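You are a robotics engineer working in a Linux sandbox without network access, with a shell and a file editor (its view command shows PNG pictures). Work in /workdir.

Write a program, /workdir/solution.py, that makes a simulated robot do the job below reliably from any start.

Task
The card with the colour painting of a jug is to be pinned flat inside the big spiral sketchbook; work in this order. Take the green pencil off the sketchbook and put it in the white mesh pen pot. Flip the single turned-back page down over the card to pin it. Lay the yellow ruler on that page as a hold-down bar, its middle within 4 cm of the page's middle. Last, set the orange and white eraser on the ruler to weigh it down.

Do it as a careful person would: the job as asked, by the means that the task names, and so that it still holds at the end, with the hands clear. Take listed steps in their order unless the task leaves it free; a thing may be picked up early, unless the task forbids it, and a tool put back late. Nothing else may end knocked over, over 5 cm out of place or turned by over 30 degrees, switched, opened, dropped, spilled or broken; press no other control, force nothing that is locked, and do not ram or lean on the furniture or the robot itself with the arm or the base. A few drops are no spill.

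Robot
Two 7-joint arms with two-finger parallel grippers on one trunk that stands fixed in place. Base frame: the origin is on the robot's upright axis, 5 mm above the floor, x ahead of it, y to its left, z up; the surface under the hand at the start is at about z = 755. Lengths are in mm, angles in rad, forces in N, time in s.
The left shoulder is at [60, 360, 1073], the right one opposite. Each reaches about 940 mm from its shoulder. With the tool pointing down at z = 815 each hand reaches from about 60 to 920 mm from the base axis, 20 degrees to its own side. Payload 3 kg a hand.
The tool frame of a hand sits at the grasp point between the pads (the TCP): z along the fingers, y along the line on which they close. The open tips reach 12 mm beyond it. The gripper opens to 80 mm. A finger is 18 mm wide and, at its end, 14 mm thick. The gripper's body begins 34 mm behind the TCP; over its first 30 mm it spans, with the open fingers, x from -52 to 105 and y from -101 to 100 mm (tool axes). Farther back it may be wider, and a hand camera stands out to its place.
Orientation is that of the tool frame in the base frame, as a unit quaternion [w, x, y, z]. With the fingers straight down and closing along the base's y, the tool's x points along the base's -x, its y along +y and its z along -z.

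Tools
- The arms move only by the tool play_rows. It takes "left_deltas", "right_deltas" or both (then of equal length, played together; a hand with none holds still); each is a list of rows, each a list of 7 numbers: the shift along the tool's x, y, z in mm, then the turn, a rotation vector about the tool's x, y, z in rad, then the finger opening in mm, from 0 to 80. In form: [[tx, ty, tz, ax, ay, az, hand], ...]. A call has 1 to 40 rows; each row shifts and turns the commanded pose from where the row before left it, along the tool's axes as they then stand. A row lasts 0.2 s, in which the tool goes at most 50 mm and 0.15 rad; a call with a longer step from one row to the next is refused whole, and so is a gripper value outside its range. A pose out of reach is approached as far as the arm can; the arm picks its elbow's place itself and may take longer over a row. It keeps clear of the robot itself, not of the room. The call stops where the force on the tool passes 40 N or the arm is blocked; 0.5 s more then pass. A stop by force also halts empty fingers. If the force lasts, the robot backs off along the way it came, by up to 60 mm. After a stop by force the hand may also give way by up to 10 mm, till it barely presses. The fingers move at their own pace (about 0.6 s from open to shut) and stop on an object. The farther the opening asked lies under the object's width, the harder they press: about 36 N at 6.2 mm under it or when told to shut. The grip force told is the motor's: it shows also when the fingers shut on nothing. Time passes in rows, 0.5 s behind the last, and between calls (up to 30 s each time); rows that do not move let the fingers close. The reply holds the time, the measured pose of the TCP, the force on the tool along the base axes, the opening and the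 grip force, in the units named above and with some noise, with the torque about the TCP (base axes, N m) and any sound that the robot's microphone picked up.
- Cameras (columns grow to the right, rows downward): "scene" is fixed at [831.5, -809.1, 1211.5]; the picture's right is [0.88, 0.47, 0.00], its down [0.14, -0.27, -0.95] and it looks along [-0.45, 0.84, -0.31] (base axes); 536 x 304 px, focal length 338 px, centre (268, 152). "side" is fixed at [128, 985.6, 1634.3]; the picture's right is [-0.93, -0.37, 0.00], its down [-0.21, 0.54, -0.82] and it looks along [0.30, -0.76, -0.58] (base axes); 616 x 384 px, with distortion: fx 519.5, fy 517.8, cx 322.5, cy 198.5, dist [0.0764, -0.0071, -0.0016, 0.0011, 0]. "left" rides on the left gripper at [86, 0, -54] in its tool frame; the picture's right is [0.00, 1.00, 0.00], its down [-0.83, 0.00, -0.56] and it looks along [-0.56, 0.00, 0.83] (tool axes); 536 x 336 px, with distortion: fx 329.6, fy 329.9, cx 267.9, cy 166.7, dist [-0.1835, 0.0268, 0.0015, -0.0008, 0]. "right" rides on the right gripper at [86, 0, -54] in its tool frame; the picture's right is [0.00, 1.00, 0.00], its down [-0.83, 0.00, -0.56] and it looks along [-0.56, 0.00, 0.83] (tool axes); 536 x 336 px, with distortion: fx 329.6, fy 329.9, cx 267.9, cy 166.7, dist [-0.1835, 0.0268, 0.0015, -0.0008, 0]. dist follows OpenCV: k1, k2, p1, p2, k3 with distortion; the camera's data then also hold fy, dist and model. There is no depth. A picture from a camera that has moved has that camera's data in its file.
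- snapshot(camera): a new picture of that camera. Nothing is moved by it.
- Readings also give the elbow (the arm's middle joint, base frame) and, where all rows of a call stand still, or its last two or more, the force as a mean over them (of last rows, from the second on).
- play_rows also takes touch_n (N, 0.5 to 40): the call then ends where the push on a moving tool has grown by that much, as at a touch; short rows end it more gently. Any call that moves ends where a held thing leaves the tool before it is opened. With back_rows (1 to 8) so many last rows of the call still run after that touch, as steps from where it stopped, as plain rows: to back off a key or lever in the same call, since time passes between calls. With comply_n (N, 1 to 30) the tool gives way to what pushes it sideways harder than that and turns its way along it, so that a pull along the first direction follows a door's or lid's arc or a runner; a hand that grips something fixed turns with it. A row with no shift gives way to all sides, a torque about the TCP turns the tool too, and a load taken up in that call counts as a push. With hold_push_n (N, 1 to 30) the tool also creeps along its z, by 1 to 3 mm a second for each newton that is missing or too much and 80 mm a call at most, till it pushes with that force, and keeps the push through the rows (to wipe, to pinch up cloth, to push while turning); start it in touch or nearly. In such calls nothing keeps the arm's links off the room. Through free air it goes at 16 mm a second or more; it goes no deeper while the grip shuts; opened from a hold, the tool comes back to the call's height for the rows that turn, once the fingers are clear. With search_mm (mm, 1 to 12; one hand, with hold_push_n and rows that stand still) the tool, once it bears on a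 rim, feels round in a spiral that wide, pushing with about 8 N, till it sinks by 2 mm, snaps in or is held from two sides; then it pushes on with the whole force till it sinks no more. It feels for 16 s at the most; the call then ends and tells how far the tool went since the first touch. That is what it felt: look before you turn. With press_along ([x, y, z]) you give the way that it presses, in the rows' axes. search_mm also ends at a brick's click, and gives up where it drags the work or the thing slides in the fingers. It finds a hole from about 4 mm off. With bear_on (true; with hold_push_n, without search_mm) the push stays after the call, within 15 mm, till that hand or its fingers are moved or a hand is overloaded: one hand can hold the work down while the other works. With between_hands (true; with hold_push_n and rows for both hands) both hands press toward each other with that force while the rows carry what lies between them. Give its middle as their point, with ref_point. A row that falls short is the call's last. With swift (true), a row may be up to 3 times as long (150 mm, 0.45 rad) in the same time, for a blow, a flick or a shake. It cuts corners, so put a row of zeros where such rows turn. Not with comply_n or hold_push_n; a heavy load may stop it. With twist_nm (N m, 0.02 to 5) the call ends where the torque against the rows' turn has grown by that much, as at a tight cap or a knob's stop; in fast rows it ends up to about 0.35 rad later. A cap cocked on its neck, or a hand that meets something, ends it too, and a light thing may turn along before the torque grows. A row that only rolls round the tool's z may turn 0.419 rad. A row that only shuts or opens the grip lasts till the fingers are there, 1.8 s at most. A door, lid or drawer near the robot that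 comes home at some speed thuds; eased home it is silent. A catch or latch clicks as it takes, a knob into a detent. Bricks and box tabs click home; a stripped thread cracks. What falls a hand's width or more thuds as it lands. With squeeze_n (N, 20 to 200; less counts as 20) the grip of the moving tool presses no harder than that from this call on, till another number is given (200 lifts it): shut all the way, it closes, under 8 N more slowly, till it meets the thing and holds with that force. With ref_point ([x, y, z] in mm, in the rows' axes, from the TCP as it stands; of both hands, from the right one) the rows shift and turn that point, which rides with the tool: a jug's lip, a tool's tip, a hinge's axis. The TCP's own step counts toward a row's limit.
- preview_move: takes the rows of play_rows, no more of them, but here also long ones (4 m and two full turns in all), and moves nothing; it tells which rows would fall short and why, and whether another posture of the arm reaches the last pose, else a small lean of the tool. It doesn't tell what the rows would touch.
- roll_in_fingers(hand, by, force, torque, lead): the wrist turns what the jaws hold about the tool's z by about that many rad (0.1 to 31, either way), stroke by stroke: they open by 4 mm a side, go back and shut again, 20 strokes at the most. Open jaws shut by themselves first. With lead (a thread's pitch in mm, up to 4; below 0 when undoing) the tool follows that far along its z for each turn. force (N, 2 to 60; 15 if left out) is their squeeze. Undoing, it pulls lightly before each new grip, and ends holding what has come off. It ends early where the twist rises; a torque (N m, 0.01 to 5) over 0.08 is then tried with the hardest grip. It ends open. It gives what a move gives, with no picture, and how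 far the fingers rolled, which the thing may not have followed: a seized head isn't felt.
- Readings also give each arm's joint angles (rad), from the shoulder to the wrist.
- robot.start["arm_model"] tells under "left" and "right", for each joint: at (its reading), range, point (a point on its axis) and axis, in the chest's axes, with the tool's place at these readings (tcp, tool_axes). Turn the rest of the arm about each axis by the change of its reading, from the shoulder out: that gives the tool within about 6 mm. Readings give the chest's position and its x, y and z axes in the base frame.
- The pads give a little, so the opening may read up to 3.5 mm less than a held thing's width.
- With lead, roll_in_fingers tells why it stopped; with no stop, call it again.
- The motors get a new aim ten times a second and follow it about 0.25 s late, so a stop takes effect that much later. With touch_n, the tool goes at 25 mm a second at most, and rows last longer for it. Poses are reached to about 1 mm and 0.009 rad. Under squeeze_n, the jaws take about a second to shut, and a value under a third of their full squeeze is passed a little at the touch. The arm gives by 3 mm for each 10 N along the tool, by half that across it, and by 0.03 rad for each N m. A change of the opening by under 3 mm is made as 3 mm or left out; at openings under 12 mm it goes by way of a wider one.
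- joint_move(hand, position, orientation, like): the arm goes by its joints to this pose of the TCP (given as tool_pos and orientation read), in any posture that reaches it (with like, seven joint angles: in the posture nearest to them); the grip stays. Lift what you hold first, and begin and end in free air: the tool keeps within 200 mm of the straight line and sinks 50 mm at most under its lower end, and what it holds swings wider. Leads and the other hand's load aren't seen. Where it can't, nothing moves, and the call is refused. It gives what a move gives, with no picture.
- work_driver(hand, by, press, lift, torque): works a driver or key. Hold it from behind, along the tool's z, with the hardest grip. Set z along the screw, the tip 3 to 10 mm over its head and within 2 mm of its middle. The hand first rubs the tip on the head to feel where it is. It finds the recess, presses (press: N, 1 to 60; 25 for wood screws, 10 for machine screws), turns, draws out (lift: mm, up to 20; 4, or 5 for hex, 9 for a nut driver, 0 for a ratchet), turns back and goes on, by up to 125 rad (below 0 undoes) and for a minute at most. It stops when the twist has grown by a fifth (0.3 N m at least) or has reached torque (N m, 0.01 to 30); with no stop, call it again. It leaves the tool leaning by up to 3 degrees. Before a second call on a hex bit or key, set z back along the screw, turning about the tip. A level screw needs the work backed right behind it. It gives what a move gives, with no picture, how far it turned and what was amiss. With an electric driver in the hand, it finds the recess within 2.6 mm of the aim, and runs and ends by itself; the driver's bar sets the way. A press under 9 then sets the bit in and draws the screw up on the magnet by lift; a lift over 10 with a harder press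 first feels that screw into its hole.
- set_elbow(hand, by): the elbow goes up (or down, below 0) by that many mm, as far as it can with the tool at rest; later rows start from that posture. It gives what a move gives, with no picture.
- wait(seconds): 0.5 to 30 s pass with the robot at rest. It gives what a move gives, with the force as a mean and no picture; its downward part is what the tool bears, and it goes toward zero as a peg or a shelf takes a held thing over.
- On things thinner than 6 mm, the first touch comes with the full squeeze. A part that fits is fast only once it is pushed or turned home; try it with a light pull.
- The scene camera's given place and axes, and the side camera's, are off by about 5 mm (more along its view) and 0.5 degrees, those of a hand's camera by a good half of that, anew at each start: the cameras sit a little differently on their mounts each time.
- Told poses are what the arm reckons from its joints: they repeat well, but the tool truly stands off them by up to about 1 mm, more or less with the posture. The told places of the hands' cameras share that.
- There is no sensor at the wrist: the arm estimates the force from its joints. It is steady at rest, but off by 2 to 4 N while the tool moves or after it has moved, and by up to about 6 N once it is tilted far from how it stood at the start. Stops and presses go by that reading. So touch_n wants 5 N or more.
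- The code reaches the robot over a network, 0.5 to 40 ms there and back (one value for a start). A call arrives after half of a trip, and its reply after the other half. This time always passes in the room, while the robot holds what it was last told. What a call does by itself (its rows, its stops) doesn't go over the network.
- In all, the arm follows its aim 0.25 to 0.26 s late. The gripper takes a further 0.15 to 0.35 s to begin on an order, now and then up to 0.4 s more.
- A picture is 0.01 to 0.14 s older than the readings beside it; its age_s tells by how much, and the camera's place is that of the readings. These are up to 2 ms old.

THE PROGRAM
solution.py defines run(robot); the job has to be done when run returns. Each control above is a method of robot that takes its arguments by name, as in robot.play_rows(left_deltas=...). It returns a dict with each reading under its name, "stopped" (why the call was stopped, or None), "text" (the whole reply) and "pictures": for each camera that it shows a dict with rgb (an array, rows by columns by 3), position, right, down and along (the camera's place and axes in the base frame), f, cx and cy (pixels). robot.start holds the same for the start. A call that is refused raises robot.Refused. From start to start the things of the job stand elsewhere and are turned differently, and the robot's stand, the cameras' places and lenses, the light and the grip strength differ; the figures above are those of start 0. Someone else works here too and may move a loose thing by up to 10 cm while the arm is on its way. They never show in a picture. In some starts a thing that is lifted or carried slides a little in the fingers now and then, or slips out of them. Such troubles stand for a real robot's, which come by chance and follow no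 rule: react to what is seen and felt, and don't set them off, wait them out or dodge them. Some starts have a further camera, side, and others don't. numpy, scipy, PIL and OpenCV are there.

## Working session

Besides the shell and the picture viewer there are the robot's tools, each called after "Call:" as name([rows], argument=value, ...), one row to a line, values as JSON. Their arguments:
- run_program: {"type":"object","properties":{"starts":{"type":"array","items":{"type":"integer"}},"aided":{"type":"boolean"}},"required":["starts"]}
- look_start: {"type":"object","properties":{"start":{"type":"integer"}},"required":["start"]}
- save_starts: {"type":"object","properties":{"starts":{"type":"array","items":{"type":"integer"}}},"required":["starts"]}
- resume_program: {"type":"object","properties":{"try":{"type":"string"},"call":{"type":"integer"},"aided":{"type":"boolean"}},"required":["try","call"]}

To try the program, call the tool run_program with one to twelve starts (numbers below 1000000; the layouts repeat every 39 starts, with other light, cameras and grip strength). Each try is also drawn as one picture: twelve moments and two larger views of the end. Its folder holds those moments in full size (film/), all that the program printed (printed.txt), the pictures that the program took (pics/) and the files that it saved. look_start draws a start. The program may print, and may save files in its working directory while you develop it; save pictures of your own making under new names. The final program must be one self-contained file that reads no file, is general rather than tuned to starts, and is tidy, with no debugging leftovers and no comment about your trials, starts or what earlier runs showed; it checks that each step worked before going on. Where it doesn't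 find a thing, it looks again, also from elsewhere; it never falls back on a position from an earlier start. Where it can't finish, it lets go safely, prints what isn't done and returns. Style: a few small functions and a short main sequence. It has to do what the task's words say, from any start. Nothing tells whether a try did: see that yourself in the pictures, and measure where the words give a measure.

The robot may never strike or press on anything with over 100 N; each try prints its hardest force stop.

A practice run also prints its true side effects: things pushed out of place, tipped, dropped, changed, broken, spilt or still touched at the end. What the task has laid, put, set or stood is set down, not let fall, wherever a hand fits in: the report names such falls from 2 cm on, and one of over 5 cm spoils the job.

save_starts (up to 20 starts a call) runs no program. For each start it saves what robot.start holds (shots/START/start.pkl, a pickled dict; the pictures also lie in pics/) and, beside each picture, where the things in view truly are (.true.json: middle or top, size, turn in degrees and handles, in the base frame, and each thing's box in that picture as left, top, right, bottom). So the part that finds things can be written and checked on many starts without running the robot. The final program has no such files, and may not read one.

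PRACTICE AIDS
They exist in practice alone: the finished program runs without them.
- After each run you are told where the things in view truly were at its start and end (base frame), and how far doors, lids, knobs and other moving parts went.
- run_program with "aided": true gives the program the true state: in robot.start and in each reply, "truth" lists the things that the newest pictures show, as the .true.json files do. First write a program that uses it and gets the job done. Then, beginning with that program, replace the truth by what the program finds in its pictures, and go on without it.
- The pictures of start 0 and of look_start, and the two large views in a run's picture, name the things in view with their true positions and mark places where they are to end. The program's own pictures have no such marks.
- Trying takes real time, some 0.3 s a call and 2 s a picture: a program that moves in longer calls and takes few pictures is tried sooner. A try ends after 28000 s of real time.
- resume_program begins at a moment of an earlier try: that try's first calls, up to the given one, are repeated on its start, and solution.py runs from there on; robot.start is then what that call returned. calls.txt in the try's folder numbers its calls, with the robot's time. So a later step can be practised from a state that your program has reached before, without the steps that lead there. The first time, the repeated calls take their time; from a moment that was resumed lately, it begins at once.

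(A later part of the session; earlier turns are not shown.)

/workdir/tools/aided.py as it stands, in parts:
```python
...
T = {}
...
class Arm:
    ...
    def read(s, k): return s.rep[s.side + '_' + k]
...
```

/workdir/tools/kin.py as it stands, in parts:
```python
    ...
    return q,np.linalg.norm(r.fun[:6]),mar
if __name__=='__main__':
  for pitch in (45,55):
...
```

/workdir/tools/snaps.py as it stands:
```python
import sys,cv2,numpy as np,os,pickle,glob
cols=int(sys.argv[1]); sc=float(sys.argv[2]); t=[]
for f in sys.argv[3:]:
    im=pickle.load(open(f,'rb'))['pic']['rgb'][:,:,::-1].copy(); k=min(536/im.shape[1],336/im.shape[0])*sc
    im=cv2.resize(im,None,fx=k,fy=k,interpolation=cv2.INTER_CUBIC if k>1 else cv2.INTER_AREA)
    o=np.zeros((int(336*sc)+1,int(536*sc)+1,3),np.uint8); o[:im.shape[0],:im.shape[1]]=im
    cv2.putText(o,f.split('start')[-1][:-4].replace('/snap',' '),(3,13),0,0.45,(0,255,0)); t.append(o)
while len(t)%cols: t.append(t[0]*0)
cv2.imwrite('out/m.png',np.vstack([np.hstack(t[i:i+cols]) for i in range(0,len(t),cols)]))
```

View /workdir/runs/005_start37/film.png

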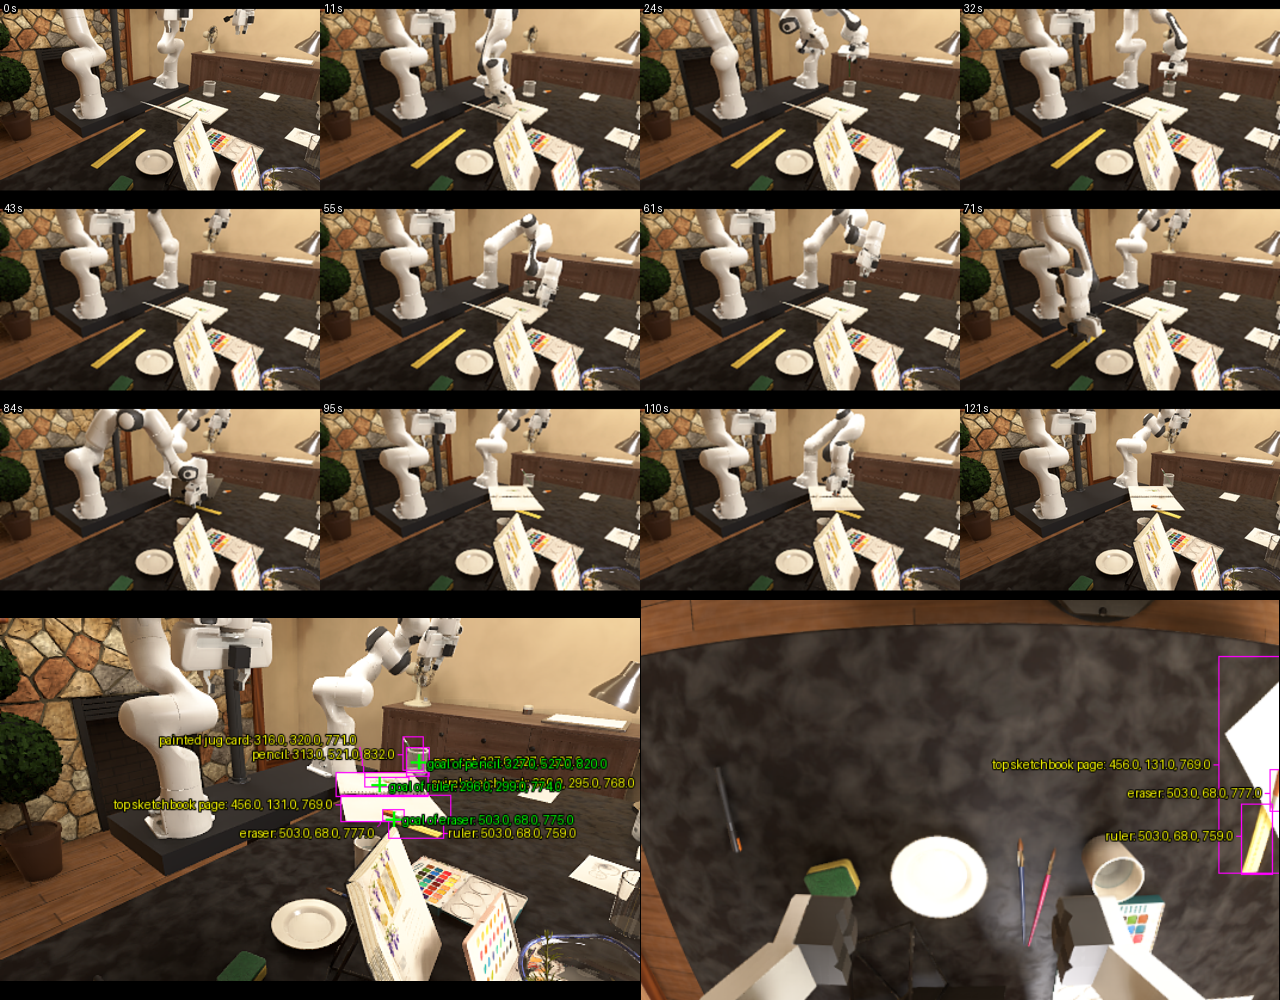

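```bash
cd /workdir; python3 tools/snaps.py 5 0.68 $(for s in 1 4 13 19 26 37; do ls runs/005_start$s/snap*left_survey.pkl; ls runs/005_start$s/snap*right_overpot.pkl;  ls runs/005_start$s/snap*right_inpot.pkl; ls runs/005_start$s/snap*right_ruler.pkl|head -1; ls runs/005_start$s/snap*left_eraser.pkl|head -1; done)
```

```text
(no output)
```

View /workdir/out/m.png

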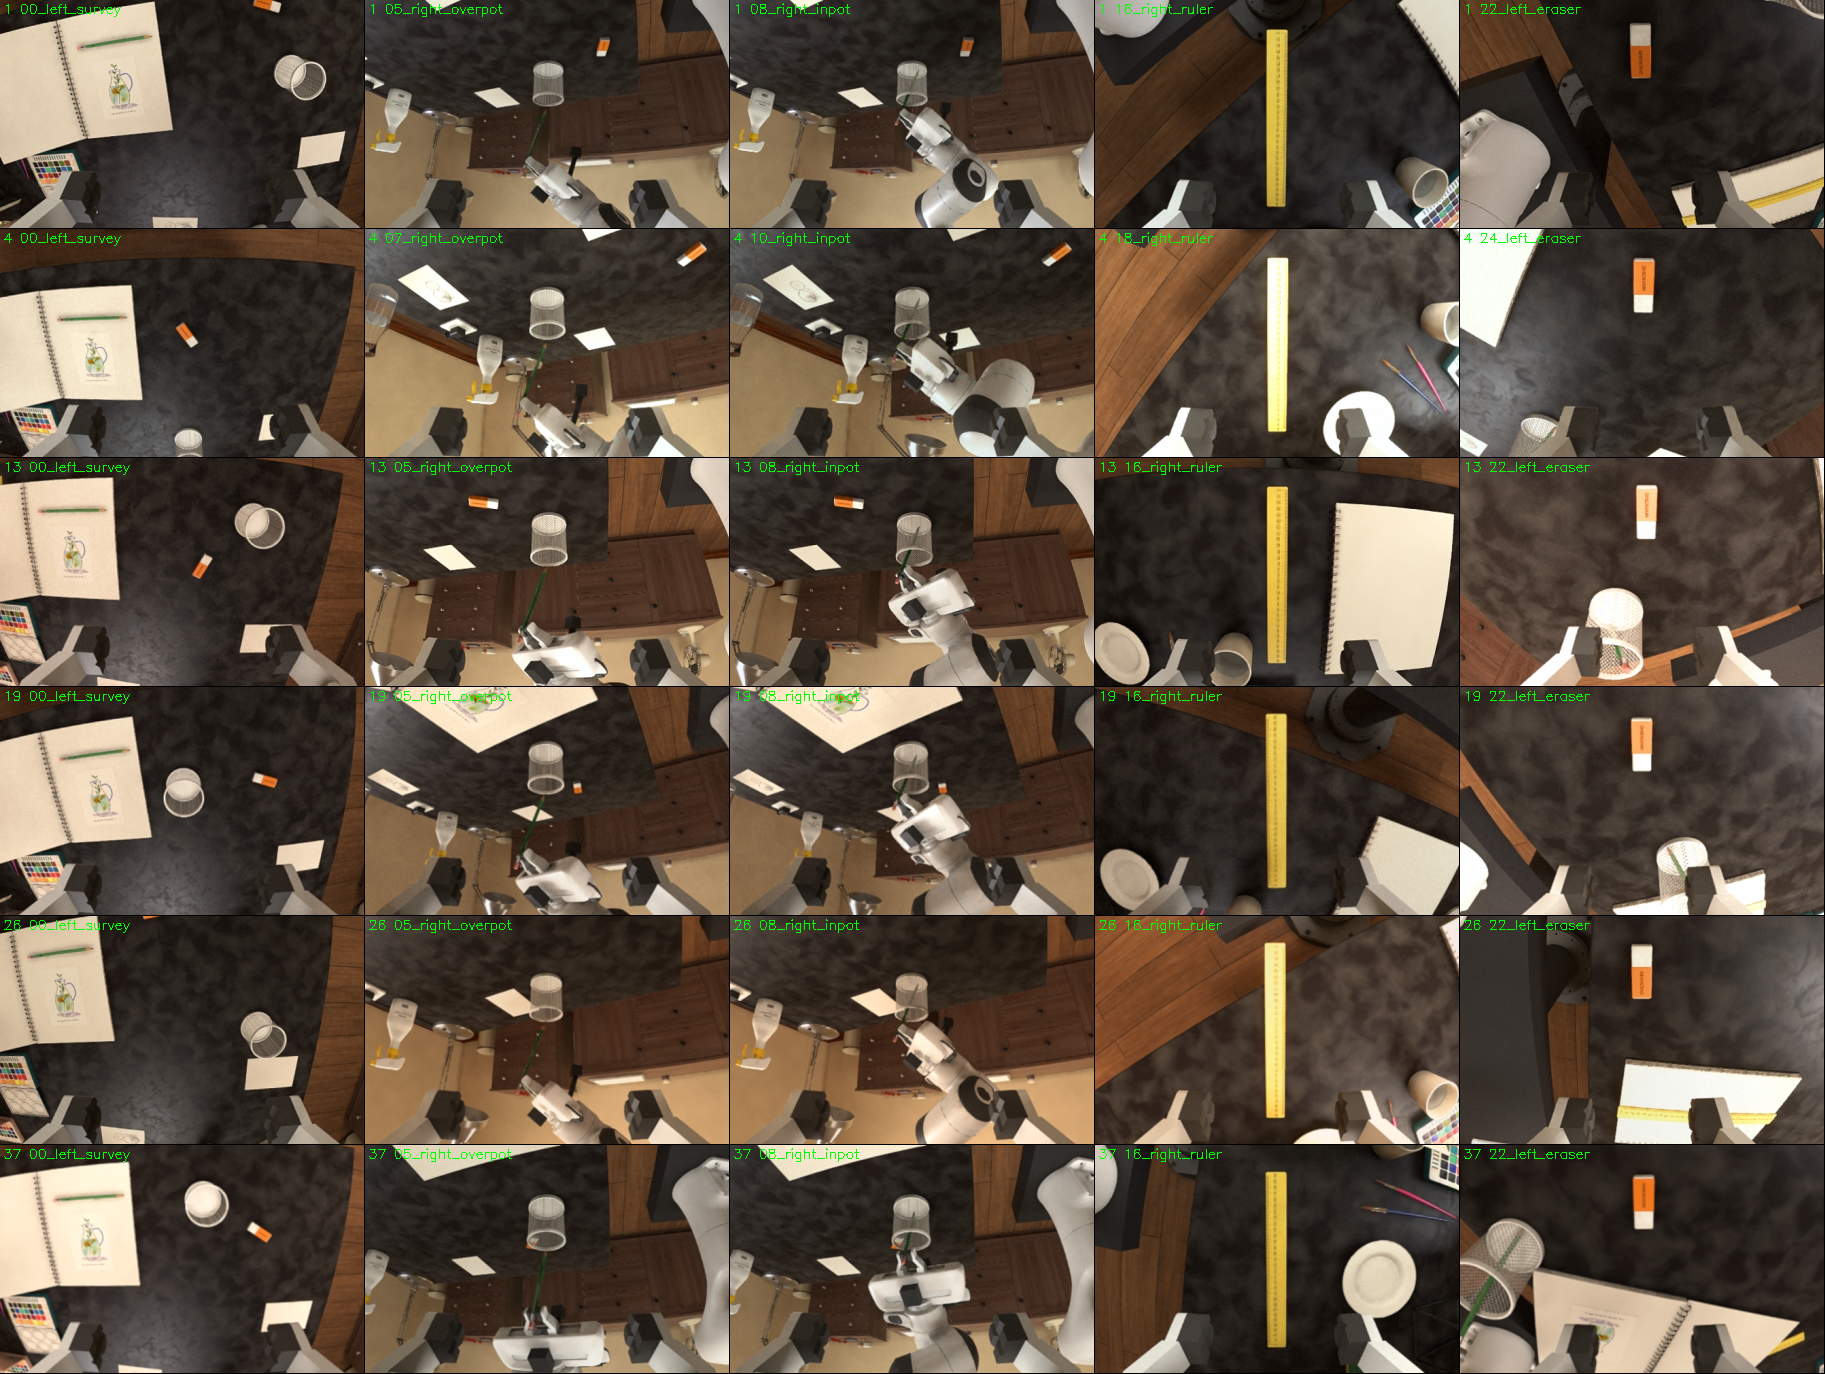

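```bash
cd /workdir; mkdir -p src; cat > src/a_head.py <<'E'
"""Pin the jug card in the sketchbook: pencil into the pot, page down, ruler on it, eraser on top.

Lengths are in mm and angles in degrees. A pose is [x, y, z, yaw, pitch, roll]: with all angles
zero the fingers point down, pitch swings them ahead and roll swings them to the left.
"""
from collections import namedtuple
from itertools import product

import cv2
import numpy as np
from scipy.ndimage import map_coordinates
from scipy.optimize import minimize
from scipy.spatial.transform import Rotation

UP = np.array([0.0, 0.0, 1.0])
FINGERS_DOWN = np.diag([-1.0, 1.0, -1.0])
TIP = 12.0                                    # finger tips beyond the TCP
CAMERA, CAMERA_TILT = np.array([86.0, 0.0, -54.0]), 34.2
HAND = np.array([[[-35, -103, -100], [35, 103, -34]],     # boxes in the tool frame: body,
                 [[-52, -25, -100], [120, 25, -34]],      # camera with its mount,
                 [[-75, -75, -290], [75, 75, -100]]])     # wrist
SHOULDER = {"left": np.array([60.0, 360.0, 0.0]), "right": np.array([60.0, -360.0, 0.0])}
TABLE_ABOUT = 758.0                           # only seeds the search; the height is measured
PAGE_WIDTH, PAGE_LENGTH, BOOK_HEIGHT, HINGE_HEIGHT = 230.0, 304.0, 13.0, 9.7
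POT, CUP = (40.0, 98.0), (35.5, 75.0)         # radius, height

Bar = namedtuple("Bar", "centre yaw length width")
Book = namedtuple("Book", "x y table yaw angle")          # middle of the hinge; the page's angle
Thing = namedtuple("Thing", "name length width height colour looks")


class Failed(Exception):
    """An attempt at a step did not work."""


# ---------------------------------------------------------------- geometry

def heading(yaw):
    return np.array([np.cos(np.radians(yaw)), np.sin(np.radians(yaw)), 0.0])


def bearing(vector):
    return np.degrees(np.arctan2(vector[1], vector[0]))


def wrap(angle, period=360):
    return (angle + period / 2) % period - period / 2


def span(vector):
    return np.hypot(vector[0], vector[1])


def pose(point, yaw=0.0, pitch=0.0, roll=0.0):
    return np.array([*point, yaw, pitch, roll], float)


def axes(p):
    return Rotation.from_euler("ZYX", [p[3], -p[4], p[5]], degrees=True).as_matrix() @ FINGERS_DOWN


def shifted(p, by):
    return p + np.r_[by, 0, 0, 0]


def at_height(p, z):
    return shifted(p, (z - p[2]) * UP)


def placing(tool_point, point, *angles):
    """The pose that brings a point of the tool frame to a point of the room."""
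    p = pose(point, *angles)
    return shifted(p, -axes(p) @ tool_point)


def viewing(point, distance, yaw=0.0, pitch=-20.0):
    """The pose whose camera looks at the point from that distance."""
    s, c = heading(CAMERA_TILT)[[1, 0]]
    return placing(CAMERA + distance * np.array([-s, 0, c]), point, yaw, pitch)


def steps(way, step, turn):
    """Poses along the way, at most step and turn apart."""
    out = [way[0]]
    for a, b in zip(way, way[1:]):
        n = int(max(np.linalg.norm((b - a)[:3]) / step, np.abs(b - a)[3:].sum() / turn)) + 1
        out.extend(np.linspace(a, b, n + 1)[1:])
    return out


def on_page(book, along, out, angle=0.0):
    """Points of a page that stands at the angle, given along the hinge and out from it."""
    c, s, _ = heading(angle)
    side = heading(book.yaw + 90)
    root = np.array([book.x, book.y, book.table + HINGE_HEIGHT])
    root = root + (BOOK_HEIGHT - HINGE_HEIGHT) * (c * UP - s * side)
    return (root + np.multiply.outer(along, heading(book.yaw))
            + np.multiply.outer(out, c * side + s * UP))


E
cat > src/b_vision.py <<'E'
# ---------------------------------------------------------------- seeing

class View:
    """A camera's picture, read by points of the room. What the fingers hide reads as NaN."""

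    def __init__(self, picture, arm=None):
        self.data, self.rgb = picture, picture["rgb"].astype(np.float32)
        for side in (-1, 1) if arm else ():
            corners = [(x, side * (arm.width / 2 + y), z) for x in (-11, 11)
                       for y, z in [(-1, 14), (16, 14), (-1, -14), (18, -6), (34, -34)]]
            u, v = self.pixels(arm.pose[:3] + corners @ axes(arm.pose).T)
            hull = cv2.convexHull(np.c_[u, v].astype(np.int32))
            cv2.fillConvexPoly(self.rgb, hull, (np.nan,) * 3)

    def pixels(self, points):
        d = self.data
        x, y, z = np.moveaxis((points - d["position"]) @ np.c_[d["right"], d["down"], d["along"]],
                              -1, 0)
        z = np.maximum(z, np.hypot(x, y) / 1.6 + 1e-6)
        x, y = x / z, y / z
        k1, k2, p1, p2, k3 = d.get("dist", np.zeros(5))
        r = x * x + y * y
        k = 1 + r * (k1 + r * (k2 + r * k3))
        u = x * k + 2 * p1 * x * y + p2 * (r + 2 * x * x)
        v = y * k + 2 * p2 * x * y + p1 * (r + 2 * y * y)
        return d["cx"] + d["f"] * u, d["cy"] + d.get("fy", d["f"]) * v

    def grey(self, points):
        u, v = self.pixels(points)
        return map_coordinates(self.rgb[..., 1], [v, u], order=1, cval=np.nan)

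    def flat(self, origin, frame, reach, grain):
        """The picture laid out on a plane. Columns and rows run along frame[0] and frame[1]."""
        ticks = np.arange(-reach, reach, grain)
        u, v = self.pixels(origin + np.dstack(np.meshgrid(ticks, ticks)) @ frame)
        return cv2.remap(self.rgb, u.astype(np.float32), v.astype(np.float32), cv2.INTER_LINEAR,
                         borderValue=(np.nan,) * 3)


def green(r, g, b):
    return (g - np.maximum(r, b)) / (g + 20) * 2.5


def yellow(r, g, b):
    return (g - b - np.abs(r - g)) / 140


def orange(r, g, b):
    return np.minimum(r - g, 2 * (g - b)) / 120


def bright(r, g, b):
    return r / 255


# A look is a colour with the length and width of the patch that the thing shows in it.
PENCIL = Thing("pencil", 172, 7.5, 7.5, green, [(green, 138, 7.5)])
RULER = Thing("ruler", 312, 34, 3, yellow, [(yellow, 312, 34), (bright, 312, 34)])
ERASER = Thing("eraser", 62, 22, 12, orange, [(bright, 62, 22), (orange, 40, 22)])
LEVEL = np.eye(3)[:2]


def patches(image, look, colour, grain):
    """Rectangles of the colour, at any threshold of the look: (centre, angle, length, width)."""
    channels = np.moveaxis(np.nan_to_num(image), -1, 0)
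    strength = cv2.GaussianBlur(look(*channels), (0, 0), 0.8 / grain)
    tint = colour(*channels)
    brush = cv2.getStructuringElement(cv2.MORPH_ELLIPSE, (int(4 / grain) | 1,) * 2)
    for level in np.arange(0.08, 1, 0.08):
        mask = cv2.morphologyEx(np.uint8(strength > level), cv2.MORPH_OPEN, brush)
        for outline in cv2.findContours(mask, cv2.RETR_LIST, cv2.CHAIN_APPROX_SIMPLE)[0]:
            centre, (a, b), angle = cv2.minAreaRect(outline)
            if max(a, b) * grain < 25 or cv2.contourArea(outline) < 0.6 * a * b:
                continue
            inside = cv2.drawContours(np.zeros_like(mask), [outline], 0, 1, -1)
            tone = cv2.mean(strength, inside)[0]
            yield (np.array(centre) * grain, angle + 90 * (b > a),
                   (max(a, b) + 0.5) * grain, (min(a, b) + 0.5) * grain, level, tone, cv2.mean(tint, inside)[0], cv2.contourArea(outline) / (a * b + 1e-9))
E
cat > tools/ev1.py <<'E'
import sys,glob,pickle,types,re
exec(open('src/a_head.py').read()+open('src/b_vision.py').read())
def load(f):
    d=pickle.load(open(f,'rb')); cam=f.split('/')[-1].split('_')[1]
    return View(d['pic'],types.SimpleNamespace(pose=d['pose'],width=d['w']) if cam in('left','right') else None),d
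if __name__=='__main__':
  for th,tags in [(PENCIL,['left_survey','left_pencil']),(RULER,['right_ruler','right_rulerlaid']),(ERASER,['left_erasersurvey','left_eraser','left_eraserlow','left_done'])]:
    for tag in tags:
      print('--',th.name,tag)
      for r in sorted(glob.glob('runs/005_*')):
        f=sorted(glob.glob(f'{r}/snap*_{tag}.pkl'))[-1]; v,d=load(f); c=np.array(d['truth'][th.name]['centre'])
        reach=th.length/2+40; im=v.flat(c,LEVEL,reach,1.0); o=''
        for look,L,W in th.looks:
            ps=[p for p in patches(im,look,th.colour,1.0) if abs(p[2]-L)<0.06*L+8 and abs(p[3]-W)<0.2*W+4 and span(p[0]-reach)<20]
            if not ps: o+=f' {look.__name__}:none'; continue
            p=ps[len(ps)//2]; e=np.r_[p[0]-reach,0]; y=d['pose'][3]
            o+=f" {look.__name__[:3]} n{len(ps)} e({e@heading(y):.1f},{e@heading(y+90):.1f}) a{wrap(p[1]-d['truth'][th.name]['yaw'],180):.0f} {p[2]:.0f}x{p[3]:.0f} t{p[5]:.2f} c{p[6]:.2f} f{p[7]:.2f}"
        print(r.split('start')[1],o)
E
python3 tools/ev1.py
```

```text
-- pencil left_survey
1  gre n4 e(-6.2,1.0) a1 135x7 t0.54 c0.57 f0.82
13  gre n2 e(-2.0,8.5) a-0 132x7 t0.41 c0.43 f0.77
19  gre n3 e(5.5,2.0) a-0 133x7 t0.44 c0.46 f0.78
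20  gre n3 e(0.2,-3.0) a0 133x7 t0.43 c0.45 f0.79
26  gre n3 e(-1.4,0.0) a1 135x7 t0.44 c0.46 f0.82
37  gre n2 e(0.8,6.0) a0 131x6 t0.38 c0.40 f0.81
4  gre n4 e(-0.7,4.0) a-0 135x7 t0.54 c0.56 f0.82
5  gre n4 e(0.9,0.5) a-0 134x7 t0.45 c0.47 f0.81
-- pencil left_pencil
1  gre n6 e(-7.2,-1.2) a1 137x7 t0.64 c0.68 f0.80
13  gre n4 e(-7.6,1.6) a-0 134x7 t0.56 c0.60 f0.81
19  gre n4 e(-1.6,-0.9) a-0 134x7 t0.58 c0.62 f0.81
20  gre n5 e(-5.6,-6.0) a0 136x7 t0.59 c0.63 f0.82
26  gre n4 e(-2.0,-0.9) a0 137x7 t0.58 c0.62 f0.79
37  gre n5 e(-2.0,1.6) a1 135x7 t0.59 c0.62 f0.82
4  gre n7 e(-4.5,2.0) a0 138x6 t0.70 c0.73 f0.95
5  gre n6 e(-3.5,-0.8) a0 140x7 t0.67 c0.70 f0.83
-- ruler right_ruler
1  yel n6 e(3.5,-2.9) a-1 315x35 t0.57 c0.58 f0.95 bri n7 e(3.7,-2.4) a-1 316x35 t0.80 c0.57 f0.96
13  yel n5 e(2.3,-1.1) a-0 316x35 t0.51 c0.51 f0.95 bri n7 e(2.5,-1.1) a-0 316x35 t0.87 c0.51 f0.96
19  yel n6 e(-2.2,-3.5) a1 310x34 t0.51 c0.52 f0.93 bri n7 e(-1.9,-3.9) a0 310x35 t0.84 c0.51 f0.95
20  yel n6 e(-2.0,-2.9) a0 312x34 t0.59 c0.59 f0.95 bri n9 e(-1.6,-3.1) a0 313x35 t0.93 c0.58 f0.95
26  yel n6 e(-0.9,-2.8) a0 311x35 t0.51 c0.52 f0.94 bri n6 e(-1.8,-2.7) a0 310x34 t0.97 c0.52 f0.96
37  yel n6 e(-4.1,-2.3) a0 311x34 t0.52 c0.52 f0.94 bri n7 e(-3.8,-2.4) a0 312x35 t0.80 c0.51 f0.95
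4  yel n3 e(5.4,-0.4) a-0 308x38 t0.47 c0.48 f0.70 bri n8 e(1.8,-0.3) a-0 311x35 t0.98 c0.39 f0.96
5  yel n6 e(-4.7,-4.9) a0 320x36 t0.56 c0.57 f0.94 bri n8 e(-4.4,-4.9) a0 321x36 t0.89 c0.56 f0.95
-- ruler right_rulerlaid
1  yel n5 e(-0.3,-0.4) a-0 313x34 t0.55 c0.55 f0.94 bright:none
13  yel n4 e(2.2,-1.0) a-0 314x34 t0.52 c0.52 f0.93 bright:none
19  yel n5 e(-1.9,-4.5) a-0 310x35 t0.50 c0.50 f0.92 bright:none
20  yellow:none bright:none
26  yel n3 e(-2.5,-2.9) a-0 312x34 t0.36 c0.36 f0.95 bright:none
37  yellow:none bright:none
4  yel n5 e(1.5,-0.8) a-0 312x34 t0.59 c0.59 f0.95 bright:none
5  yel n7 e(-5.6,-5.5) a0 318x35 t0.70 c0.70 f0.93 bright:none
-- eraser left_erasersurvey
1  bri n9 e(-6.1,-1.8) a1 63x24 t0.83 c0.59 f0.92 ora n9 e(-8.2,-11.7) a1 39x24 t0.84 c0.85 f0.92
13  bri n9 e(-2.8,1.4) a-0 64x24 t0.91 c0.61 f0.92 ora n9 e(7.2,-4.2) a-0 38x24 t0.87 c0.88 f0.92
19  bri n9 e(6.4,-2.0) a1 63x24 t0.94 c0.50 f0.91 ora n7 e(8.6,9.2) a1 37x24 t0.78 c0.78 f0.90
20  bri n8 e(1.1,-6.1) a-0 64x24 t0.93 c0.51 f0.93 ora n8 e(10.7,0.5) a-0 37x23 t0.80 c0.80 f0.92
26  bri n8 e(-1.4,-2.8) a-0 64x24 t0.87 c0.57 f0.92 ora n9 e(0.7,-13.7) a-0 38x24 t0.84 c0.84 f0.92
37  bri n9 e(0.5,1.4) a0 63x24 t0.93 c0.62 f0.92 ora n10 e(6.4,11.4) a1 38x24 t0.93 c0.93 f0.92
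4  bri n8 e(1.6,0.1) a0 63x23 t0.87 c0.46 f0.93 ora n7 e(-7.4,-5.4) a-0 37x25 t0.71 c0.71 f0.92
5  bri n8 e(1.4,0.3) a0 65x24 t0.83 c0.49 f0.93 ora n8 e(8.9,9.6) a1 37x23 t0.77 c0.77 f0.92
-- eraser left_eraser
1  bri n9 e(-3.5,-0.6) a-0 64x24 t0.96 c0.34 f0.92 ora n5 e(-13.9,-0.4) a-0 39x25 t0.53 c0.54 f0.91
13  bri n9 e(0.1,2.5) a-0 65x23 t0.96 c0.25 f0.93 ora n3 e(-9.1,2.5) a0 38x26 t0.39 c0.40 f0.89
19  bri n9 e(3.8,-1.7) a0 64x24 t0.95 c0.40 f0.92 ora n6 e(-6.0,-2.0) a-1 38x25 t0.63 c0.64 f0.90
20  bri n9 e(0.3,-5.8) a-0 63x24 t0.95 c0.55 f0.94 ora n8 e(-0.3,4.8) a1 38x26 t0.83 c0.84 f0.93
26  bri n9 e(2.1,-0.7) a-0 65x24 t0.90 c0.53 f0.92 ora n9 e(13.5,-1.1) a0 39x24 t0.80 c0.81 f0.92
37  bri n9 e(3.4,1.5) a0 64x24 t0.89 c0.64 f0.93 ora n10 e(-6.6,1.4) a0 39x24 t0.92 c0.93 f0.94
4  bri n9 e(0.6,1.9) a-1 65x24 t0.92 c0.53 f0.93 ora n10 e(-9.7,2.3) a-1 39x24 t0.82 c0.83 f0.93
5  bri n6 e(0.0,-1.5) a0 65x24 t0.85 c0.07 f0.93 orange:none
-- eraser left_eraserlow
1  bri n9 e(-2.1,-0.0) a0 66x24 t0.94 c0.42 f0.92 ora n7 e(-11.6,0.4) a0 40x24 t0.65 c0.66 f0.90
13  bri n8 e(-2.1,2.6) a-0 66x23 t0.97 c0.37 f0.93 ora n6 e(-9.5,2.6) a-1 37x24 t0.62 c0.63 f0.92
19  bri n7 e(4.3,-2.0) a0 68x24 t0.84 c0.37 f0.92 ora n6 e(-4.6,-2.4) a1 40x24 t0.61 c0.62 f0.88
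20  bri n5 e(0.7,-5.3) a-0 63x26 t0.93 c0.32 f0.92 orange:none
26  bri n8 e(4.8,-0.6) a-0 70x25 t0.88 c0.34 f0.92 ora n5 e(19.3,-0.8) a-0 42x26 t0.53 c0.54 f0.91
37  bri n8 e(4.5,1.1) a0 68x24 t0.93 c0.35 f0.93 ora n4 e(-4.5,1.0) a0 40x25 t0.54 c0.55 f0.85
4  bri n8 e(2.2,2.7) a-0 69x24 t0.97 c0.27 f0.93 ora n3 e(-7.9,2.9) a-0 41x26 t0.42 c0.43 f0.90
5  bri n5 e(2.9,-1.2) a0 70x25 t0.85 c0.07 f0.93 orange:none
-- eraser left_done
1  bri n1 e(-4.7,-0.6) a0 62x22 t0.87 c0.61 f0.92 ora n7 e(-15.2,-1.9) a0 39x24 t0.85 c0.86 f0.92
13  bri n1 e(-1.5,3.5) a1 62x23 t0.88 c0.65 f0.90 ora n7 e(-12.5,2.8) a-0 37x23 t0.89 c0.90 f0.92
19  bri n1 e(5.2,-1.2) a1 61x22 t0.86 c0.62 f0.91 ora n7 e(-5.7,-2.7) a0 38x24 t0.85 c0.85 f0.92
20  bright:none ora n1 e(5.0,2.3) a1 38x29 t0.49 c0.50 f0.79
26  bri n1 e(2.5,-0.5) a-2 62x22 t0.85 c0.62 f0.92 ora n6 e(13.0,-1.0) a-2 36x22 t0.85 c0.86 f0.97
37  bri n1 e(1.9,2.5) a1 62x22 t0.94 c0.66 f0.90 ora n9 e(-9.0,1.5) a-1 38x24 t0.90 c0.91 f0.95
4  bri n1 e(2.5,2.1) a0 58x20 t0.84 c0.50 f0.70 ora n6 e(-9.3,1.6) a1 38x23 t0.80 c0.80 f0.93
5  bri n1 e(1.5,-0.7) a-0 60x20 t0.92 c0.47 f0.74 ora n6 e(12.5,-1.2) a-1 38x23 t0.77 c0.77 f0.92
```

```bash
cd /workdir; cat > tools/ev2.py <<'E'
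exec(open('tools/ev1.py').read().split("if __name__")[0])
t=[]
for s in (1,13,20,5):
    v,d=load(sorted(glob.glob(f'runs/005_start{s}/snap*_left_pencillow.pkl'))[-1]); P=d['pose']; w=d['w']
    im=d['pic']['rgb'][236:336,168:368,::-1].copy(); im=cv2.resize(im,None,fx=3.5,fy=3.5,interpolation=cv2.INTER_CUBIC)
    for sd in(-1,1):
        for c in [(9,0,12),(9,14,12),(9,0,-6),(-9,0,12)]:
            u,vv=v.pixels(P[:3]+axes(P)@np.array([c[0],sd*(w/2+c[1]),c[2]]))
            cv2.circle(im,(int((u-168+.5)*3.5),int((vv-236+.5)*3.5)),2,(0,0,255),-1)
    print(s,axes(P).T@(d['pic']['position']-P[:3]),w)
    t.append(im)
a=[cv2.resize(pickle.load(open(sorted(glob.glob(f'runs/005_start{s}/snap*_left_{g}.pkl'))[-1],'rb'))['pic']['rgb'][:,:,::-1],(466,292)) for s,g in[(5,'eraser'),(5,'eraserlow'),(20,'eraserover')]]
a=cv2.resize(np.hstack(a),(1400,292))
cv2.imwrite('out/m.png',np.vstack([np.hstack(t[:2]),np.hstack(t[2:]),a]))
E
python3 tools/ev2.py
```

```text
1 [ 86.43015857  -0.1761276  -54.35564983] 26.1
13 [ 86.08379097  -0.16729402 -54.08144733] 25.6
20 [ 86.10381888  -0.50606404 -54.19895086] 25.7
5 [ 86.20816445  -0.09163771 -53.94769675] 26.2
```

View /workdir/out/m.png

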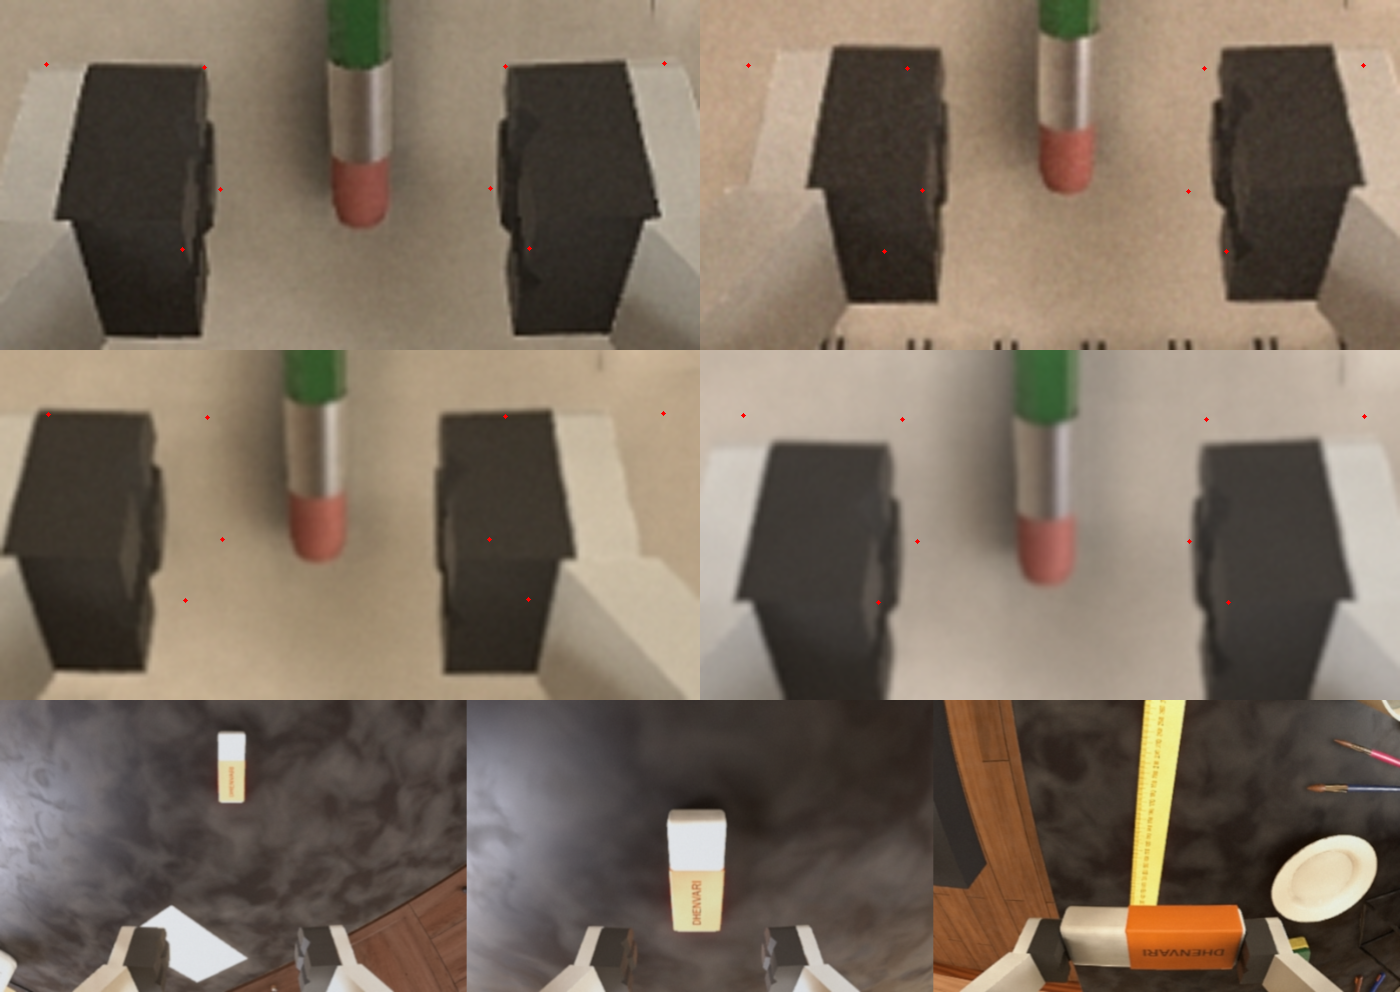

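```bash
cd /workdir; python3 - <<'E'
s=open('src/b_vision.py').read()
s=s[:s.index("def green(")]
s=s.replace('''        self.data, self.rgb = picture, picture["rgb"].astype(np.float32)
''','''        self.data, self.rgb = picture, picture["rgb"].astype(np.float32)
        self.eye = picture["position"] + (axes(arm.pose) @ arm.mount_error if arm else np.zeros(3))
''').replace('''        x, y, z = np.moveaxis((points - d["position"]) @ np.c_[d["right"], d["down"], d["along"]],
                              -1, 0)
''','''        x, y, z = np.moveaxis((points - self.eye) @ np.c_[d["right"], d["down"], d["along"]], -1, 0)
''')
s+='''def green(r, g, b):
    return (g - np.maximum(r, b)) / (g + 20) * 2.5


def yellow(r, g, b):
    return (g - b - np.abs(r - g)) / 140


def orange(r, g, b):
    return np.minimum(r - g, 2 * (g - b)) / 120


def warm(r, g, b):
    return (r - b) / 160


def bright(r, g, b):
    return r / 255


# A look is a colour with the length and width of the patch that the thing shows in it.
PENCIL = Thing("pencil", 172, 7.5, 7.5, green, [(green, 136, 7.5)])
RULER = Thing("ruler", 312, 34, 3, warm, [(bright, 312, 34), (yellow, 312, 34)])
ERASER = Thing("eraser", 62, 22, 12, warm,
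               [(bright, 63, 23), (orange, 38, 23), (bright, 63, 15), (orange, 38, 15)])


def patches(view, look, colour, origin, frame, reach):
    """Bars on a plane, at every threshold of the look, that have a tinge of the colour."""
    grain = np.clip(reach / 250, 0.7, 1.5)
    channels = np.moveaxis(np.nan_to_num(view.flat(origin, frame, reach, grain)), -1, 0)
    strength, tinge = cv2.GaussianBlur(look(*channels), (0, 0), 0.8 / grain), colour(*channels)
    brush = cv2.getStructuringElement(cv2.MORPH_ELLIPSE, (int(3.9 / grain) | 1,) * 2)
    for level in np.arange(0.06, 1, 0.07):
        mask = cv2.morphologyEx(np.uint8(strength > level), cv2.MORPH_OPEN, brush)
        for outline in cv2.findContours(mask, cv2.RETR_LIST, cv2.CHAIN_APPROX_SIMPLE)[0]:
            centre, (a, b), angle = cv2.minAreaRect(outline)
            if max(a, b) * grain < 25 or -cv2.contourArea(outline, True) <= 0.6 * a * b:
                continue
            if cv2.mean(tinge, cv2.drawContours(0 * mask, [outline], 0, 1, -1))[0] > 0.12:
                yield Bar(origin + (np.array(centre) * grain - reach) @ frame,
                          angle + 90 * (b > a), max(a, b) * grain, min(a, b) * grain)


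def typical(bars):
    """The median of the largest group of bars that lie at one place."""
    group = max(([b for b in bars if np.linalg.norm(b.centre - a.centre) < 8] for a in bars), key=len)
    yaw = group[0].yaw
    return Bar(*(np.median(values, axis=0) for values in
                 zip(*(b._replace(yaw=yaw + wrap(b.yaw - yaw, 180)) for b in group))))


def find_bar(view, thing, origin, reach, part=1.0, frame=np.eye(3)[:2]):
    """The thing on the plane through origin, if at least that part of its length is seen."""
    for look, length, width in thing.looks:
        slack = 6 + 0.05 * length
        bars = [b for b in patches(view, look, thing.colour, origin, frame, reach)
                if part * length - slack < b.length < length + slack
                and abs(b.width - width) < 3 + 0.12 * width]
        if bars:
            return typical(bars)
    return None


def edge_match(views, points, darkward, gap, enough):
    """Mean drop in brightness across an outline, from 0 to 1; what is not seen counts a little."""
    drops = [view.grey(points - gap * darkward) - view.grey(points + gap * darkward)
             for view in views]
    drops = np.clip(np.array(drops) / enough, 0, 1)
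    seen = np.isfinite(drops).sum(axis=0)
    return np.where(seen, np.nansum(drops, axis=0) / np.maximum(seen, 1), 0.3).mean(axis=-1)


def fit_outline(views, outline, guesses, shifts, freedom, gaps, enough):
    """Try each guess at each shift, then refine the best. Gives its values and how well they match.

    outline(values) gives points and the way to their darker side; values[:3] is its place.
    """
    best = (-1, None)
    for guess in guesses:
        points, darkward = outline(np.array(guess))
        match = edge_match(views, points + shifts[:, None], darkward, gaps[0], enough)
        if match.max() > best[0]:
            best = match.max(), guess + np.pad(shifts[match.argmax()], (0, len(guess) - 3))
    values, free = best[1], np.diag(freedom)[np.nonzero(freedom)]
    for gap in gaps:
        simplex = np.eye(len(free) + 1, len(free), -1) * gap / 2
        values = values + minimize(
            lambda change: -edge_match(views, *outline(values + change @ free), gap, 255),
            simplex[0], method="Nelder-Mead",
            options={"initial_simplex": simplex, "xatol": 0.1, "fatol": 1e-3}).x @ free
    return values, edge_match(views, *outline(values), 2 * gaps[-1], enough)


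def grid(reach, step):
    ticks = np.arange(-reach, reach + 1, step)
    return np.array(list(product(ticks, ticks, [0.0])))


def book_outline(values):
    book = Book(*values)
    share = np.linspace(0.08, 0.94, 9)
    along, out = (share - 0.5) * PAGE_LENGTH, share * PAGE_WIDTH
    edges = [(along, PAGE_WIDTH, 0, 1), (PAGE_LENGTH / 2, out, 1, 0), (-PAGE_LENGTH / 2, out, -1, 0)]
    sides = [(*edge, 0.0) for edge in edges]
    sides += [(*edge, book.angle) for edge in edges] if book.angle > 90 else [(along, 0, 0, -1, 0)]
    points = np.vstack([on_page(book, a, o, angle) for a, o, _, _, angle in sides])
    beyond = np.vstack([on_page(book, a + da, o + do, angle) for a, o, da, do, angle in sides])
    return points, beyond - points


def find_book(views, near, reach):
    """The sketchbook, open or shut. Two views also give its height."""
    fits = []
    for angles in ([140, 152, 164], [0]):
        guesses = [near._replace(yaw=near.yaw + turn, angle=angle)
                   for turn, angle in product(range(-18, 19, 6), angles)]
        fits.append(fit_outline(views, book_outline, guesses, grid(reach, 16),
                                [1, 1, len(views) > 1, 0.3, 0.5 * any(angles)], (16, 8, 4, 2), 50))
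    values, match = max(fits, key=lambda fit: fit[1])
    DBG['match'] = [round(f[1], 2) for f in fits]
    return Book(*values) if match > 0.7 else None


def find_vessel(view, size, near, reach):
    """The middle of the foot of a light, upright, round vessel, found by its rim and its foot."""
    radius, height = size
    spokes = np.array([heading(a) for a in range(0, 360, 15)])

    def outline(foot):
        rim = foot + height * UP
        return (np.vstack([rim + radius * spokes, rim + (radius - 3.5) * spokes[::2],
                           foot + (radius - 1) * spokes[::2]]),
                np.vstack([spokes, -spokes[::2], spokes[::2]]))

    shifts = grid(reach, 3)
    shifts = shifts[view.grey(near + shifts) > 50]
    if not len(shifts):
        return None
    foot, match = fit_outline([view], outline, [near], shifts, [1, 1, 0], (2.5, 1.2), 20)
    DBG['match'] = round(match, 2)
    return foot if match > 0.65 else None


def find_mount_error(view, arm):
    """How far a hand's camera sits off its told place, from its dark pads before white paper."""
    place, frame = arm.pose[:3], axes(arm.pose)
    edge = [((9, y, TIP), (0, 0, -1)) for y in (2, 4, 6, 8, 9.5)]
    edge += [((9, PAD_THICKNESS, z), (0, -1, 0)) for z in (-4, -1, 2, 6, 10)]
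    points, darkward = (np.array(column, float) for column in zip(*edge))
    points[:, 1] += arm.width / 2
    points, darkward = (np.vstack([a, a * [1, -1, 1]]) @ frame.T for a in (points, darkward))
    seen, match = fit_outline([view], lambda at: (at + points, darkward), [place],
                              grid(14, 1)[:, ::-1] @ frame.T, [1, 1, 1], (1.5, 0.8, 0.4), 30)
    DBG['match'] = round(match, 2)
    return (place - seen) @ frame if match > 0.8 else None


'''
open('src/b_vision.py','w').write(s)
h=open('src/a_head.py').read()
h=h.replace("TIP = 12.0                                    # finger tips beyond the TCP\n","TIP, PAD_THICKNESS = 12.0, 10.7               # the tips end that far beyond the TCP\n")
open('src/a_head.py','w').write(h)
E
cat > tools/ev3.py <<'E'
import sys,glob,pickle,types,re,time
DBG={}
exec(open('src/a_head.py').read()+open('src/b_vision.py').read())
np.set_printoptions(precision=1,suppress=True)
ME={}
def load(r,tag,k=-1):
    f=sorted(glob.glob(f'{r}/snap*_{tag}.pkl'))[k]
    d=pickle.load(open(f,'rb')); cam=f.split('/')[-1].split('_')[1]
    d['arm']=types.SimpleNamespace(pose=d['pose'],width=d['w'],mount_error=ME.get((r,cam),np.zeros(3)))
    return View(d['pic'],d['arm'] if cam in('left','right') else None),d
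def tb(d):
    T=d['truth']; p=T['top sketchbook page']; return np.array([*p['pivot'][:2],T['spiral sketchbook']['foot_top_z'][0],T['spiral sketchbook']['yaw']-90,p['now']])
if __name__=='__main__':
  for r in sorted(glob.glob('runs/005_*')):
    v,d=load(r,'left_pencillow'); m=find_mount_error(v,d['arm']); print(r[9:],'mount',m,DBG['match'],end=' ')
    v1,d=load(r,'left_survey'); v2,_=load(r,'right_survey'); t=time.time(); b=find_book([v1,v2],Book(520,-40,758,0,0),200); print('book',np.array(b)-tb(d),*DBG['match'],'%.1fs'%(time.time()-t),end=' ')
    ME[r,'left']=m; B=Book(*tb(d))
    v,d=load(r,'left_done'); b=find_book([v],B,100); print('shut',b and np.array(b)-tb(d),*DBG['match'])
    for tag,n,size,reach in [('left_survey','pen pot',POT,450),('right_overpot','pen pot',POT,130),('right_inpot','pen pot',POT,130),('left_potted','pen pot',POT,130),('right_survey','pen pot',POT,450),('right_rulersurvey','rinse cup',CUP,200)]:
        v,d=load(r,tag); c=np.array(d['truth'][n]['centre']); c[2]=B.table; t=time.time()
        p=find_vessel(v,size,c if reach<400 else np.r_[v.eye[:2]+[200,0],c[2]],reach); print('  ',tag[:9],None if p is None else (p-c)[:2],DBG['match'],end='')
    print()
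    v,d=load(r,'right_overpot'); _,dl=load(r,'left_overpot'); P=dl['pose']; fr=axes(P).T[[0,2]]; c=np.array(d['truth']['pencil']['centre'])
    for vv in (v,load(r,'scene_overpot')[0]):
        b=find_bar(vv,PENCIL,P[:3],190,0.5,fr)
        if b: 
            a=wrap(b.yaw-45,180)+45; dr=heading(a)[:2]@fr; tip=b.centre+dr*(b.length/2+19); print('   held',round(a,1),round(b.length),fr@(tip-c-86*(heading(20)[:2]@fr)),end='')
        else: print('   held none',end='')
    for tag,th in [('left_pencil',PENCIL),('left_eraser',ERASER),('left_erasersurvey',ERASER)]:
        v,d=load(r,tag); c=np.array(d['truth'][th.name]['centre']); t=time.time(); b=find_bar(v,th,c,500 if 'surv' in tag else 200); print('  ',tag[5:],b and (b.centre-c)[:2],end='')
    print(' %.1fs'%(time.time()-t))
E
python3 tools/ev3.py
```

```text
start1 mount None 0.29 book [  -6.2   -1.3   -1.7    0.5 -151.7] 0.73 0.78 0.7s Traceback (most recent call last):
  File "/workdir/tools/ev3.py", line 18, in <module>
    v,d=load(r,'left_done'); b=find_book([v],B,100); print('shut',b and np.array(b)-tb(d),*DBG['match'])
        ~~~~^^^^^^^^^^^^^^^
  File "/workdir/tools/ev3.py", line 10, in load
    return View(d['pic'],d['arm'] if cam in('left','right') else None),d
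           ~~~~^^^^^^^^^^^^^^^^^^^^^^^^^^^^^^^^^^^^^^^^^^^^^^^^^^^^^^^
  File "<string>", line 108, in __init__
ValueError: matmul: Input operand 1 does not have enough dimensions (has 0, gufunc core with signature (n?,k),(k,m?)->(n?,m?) requires 1)
```

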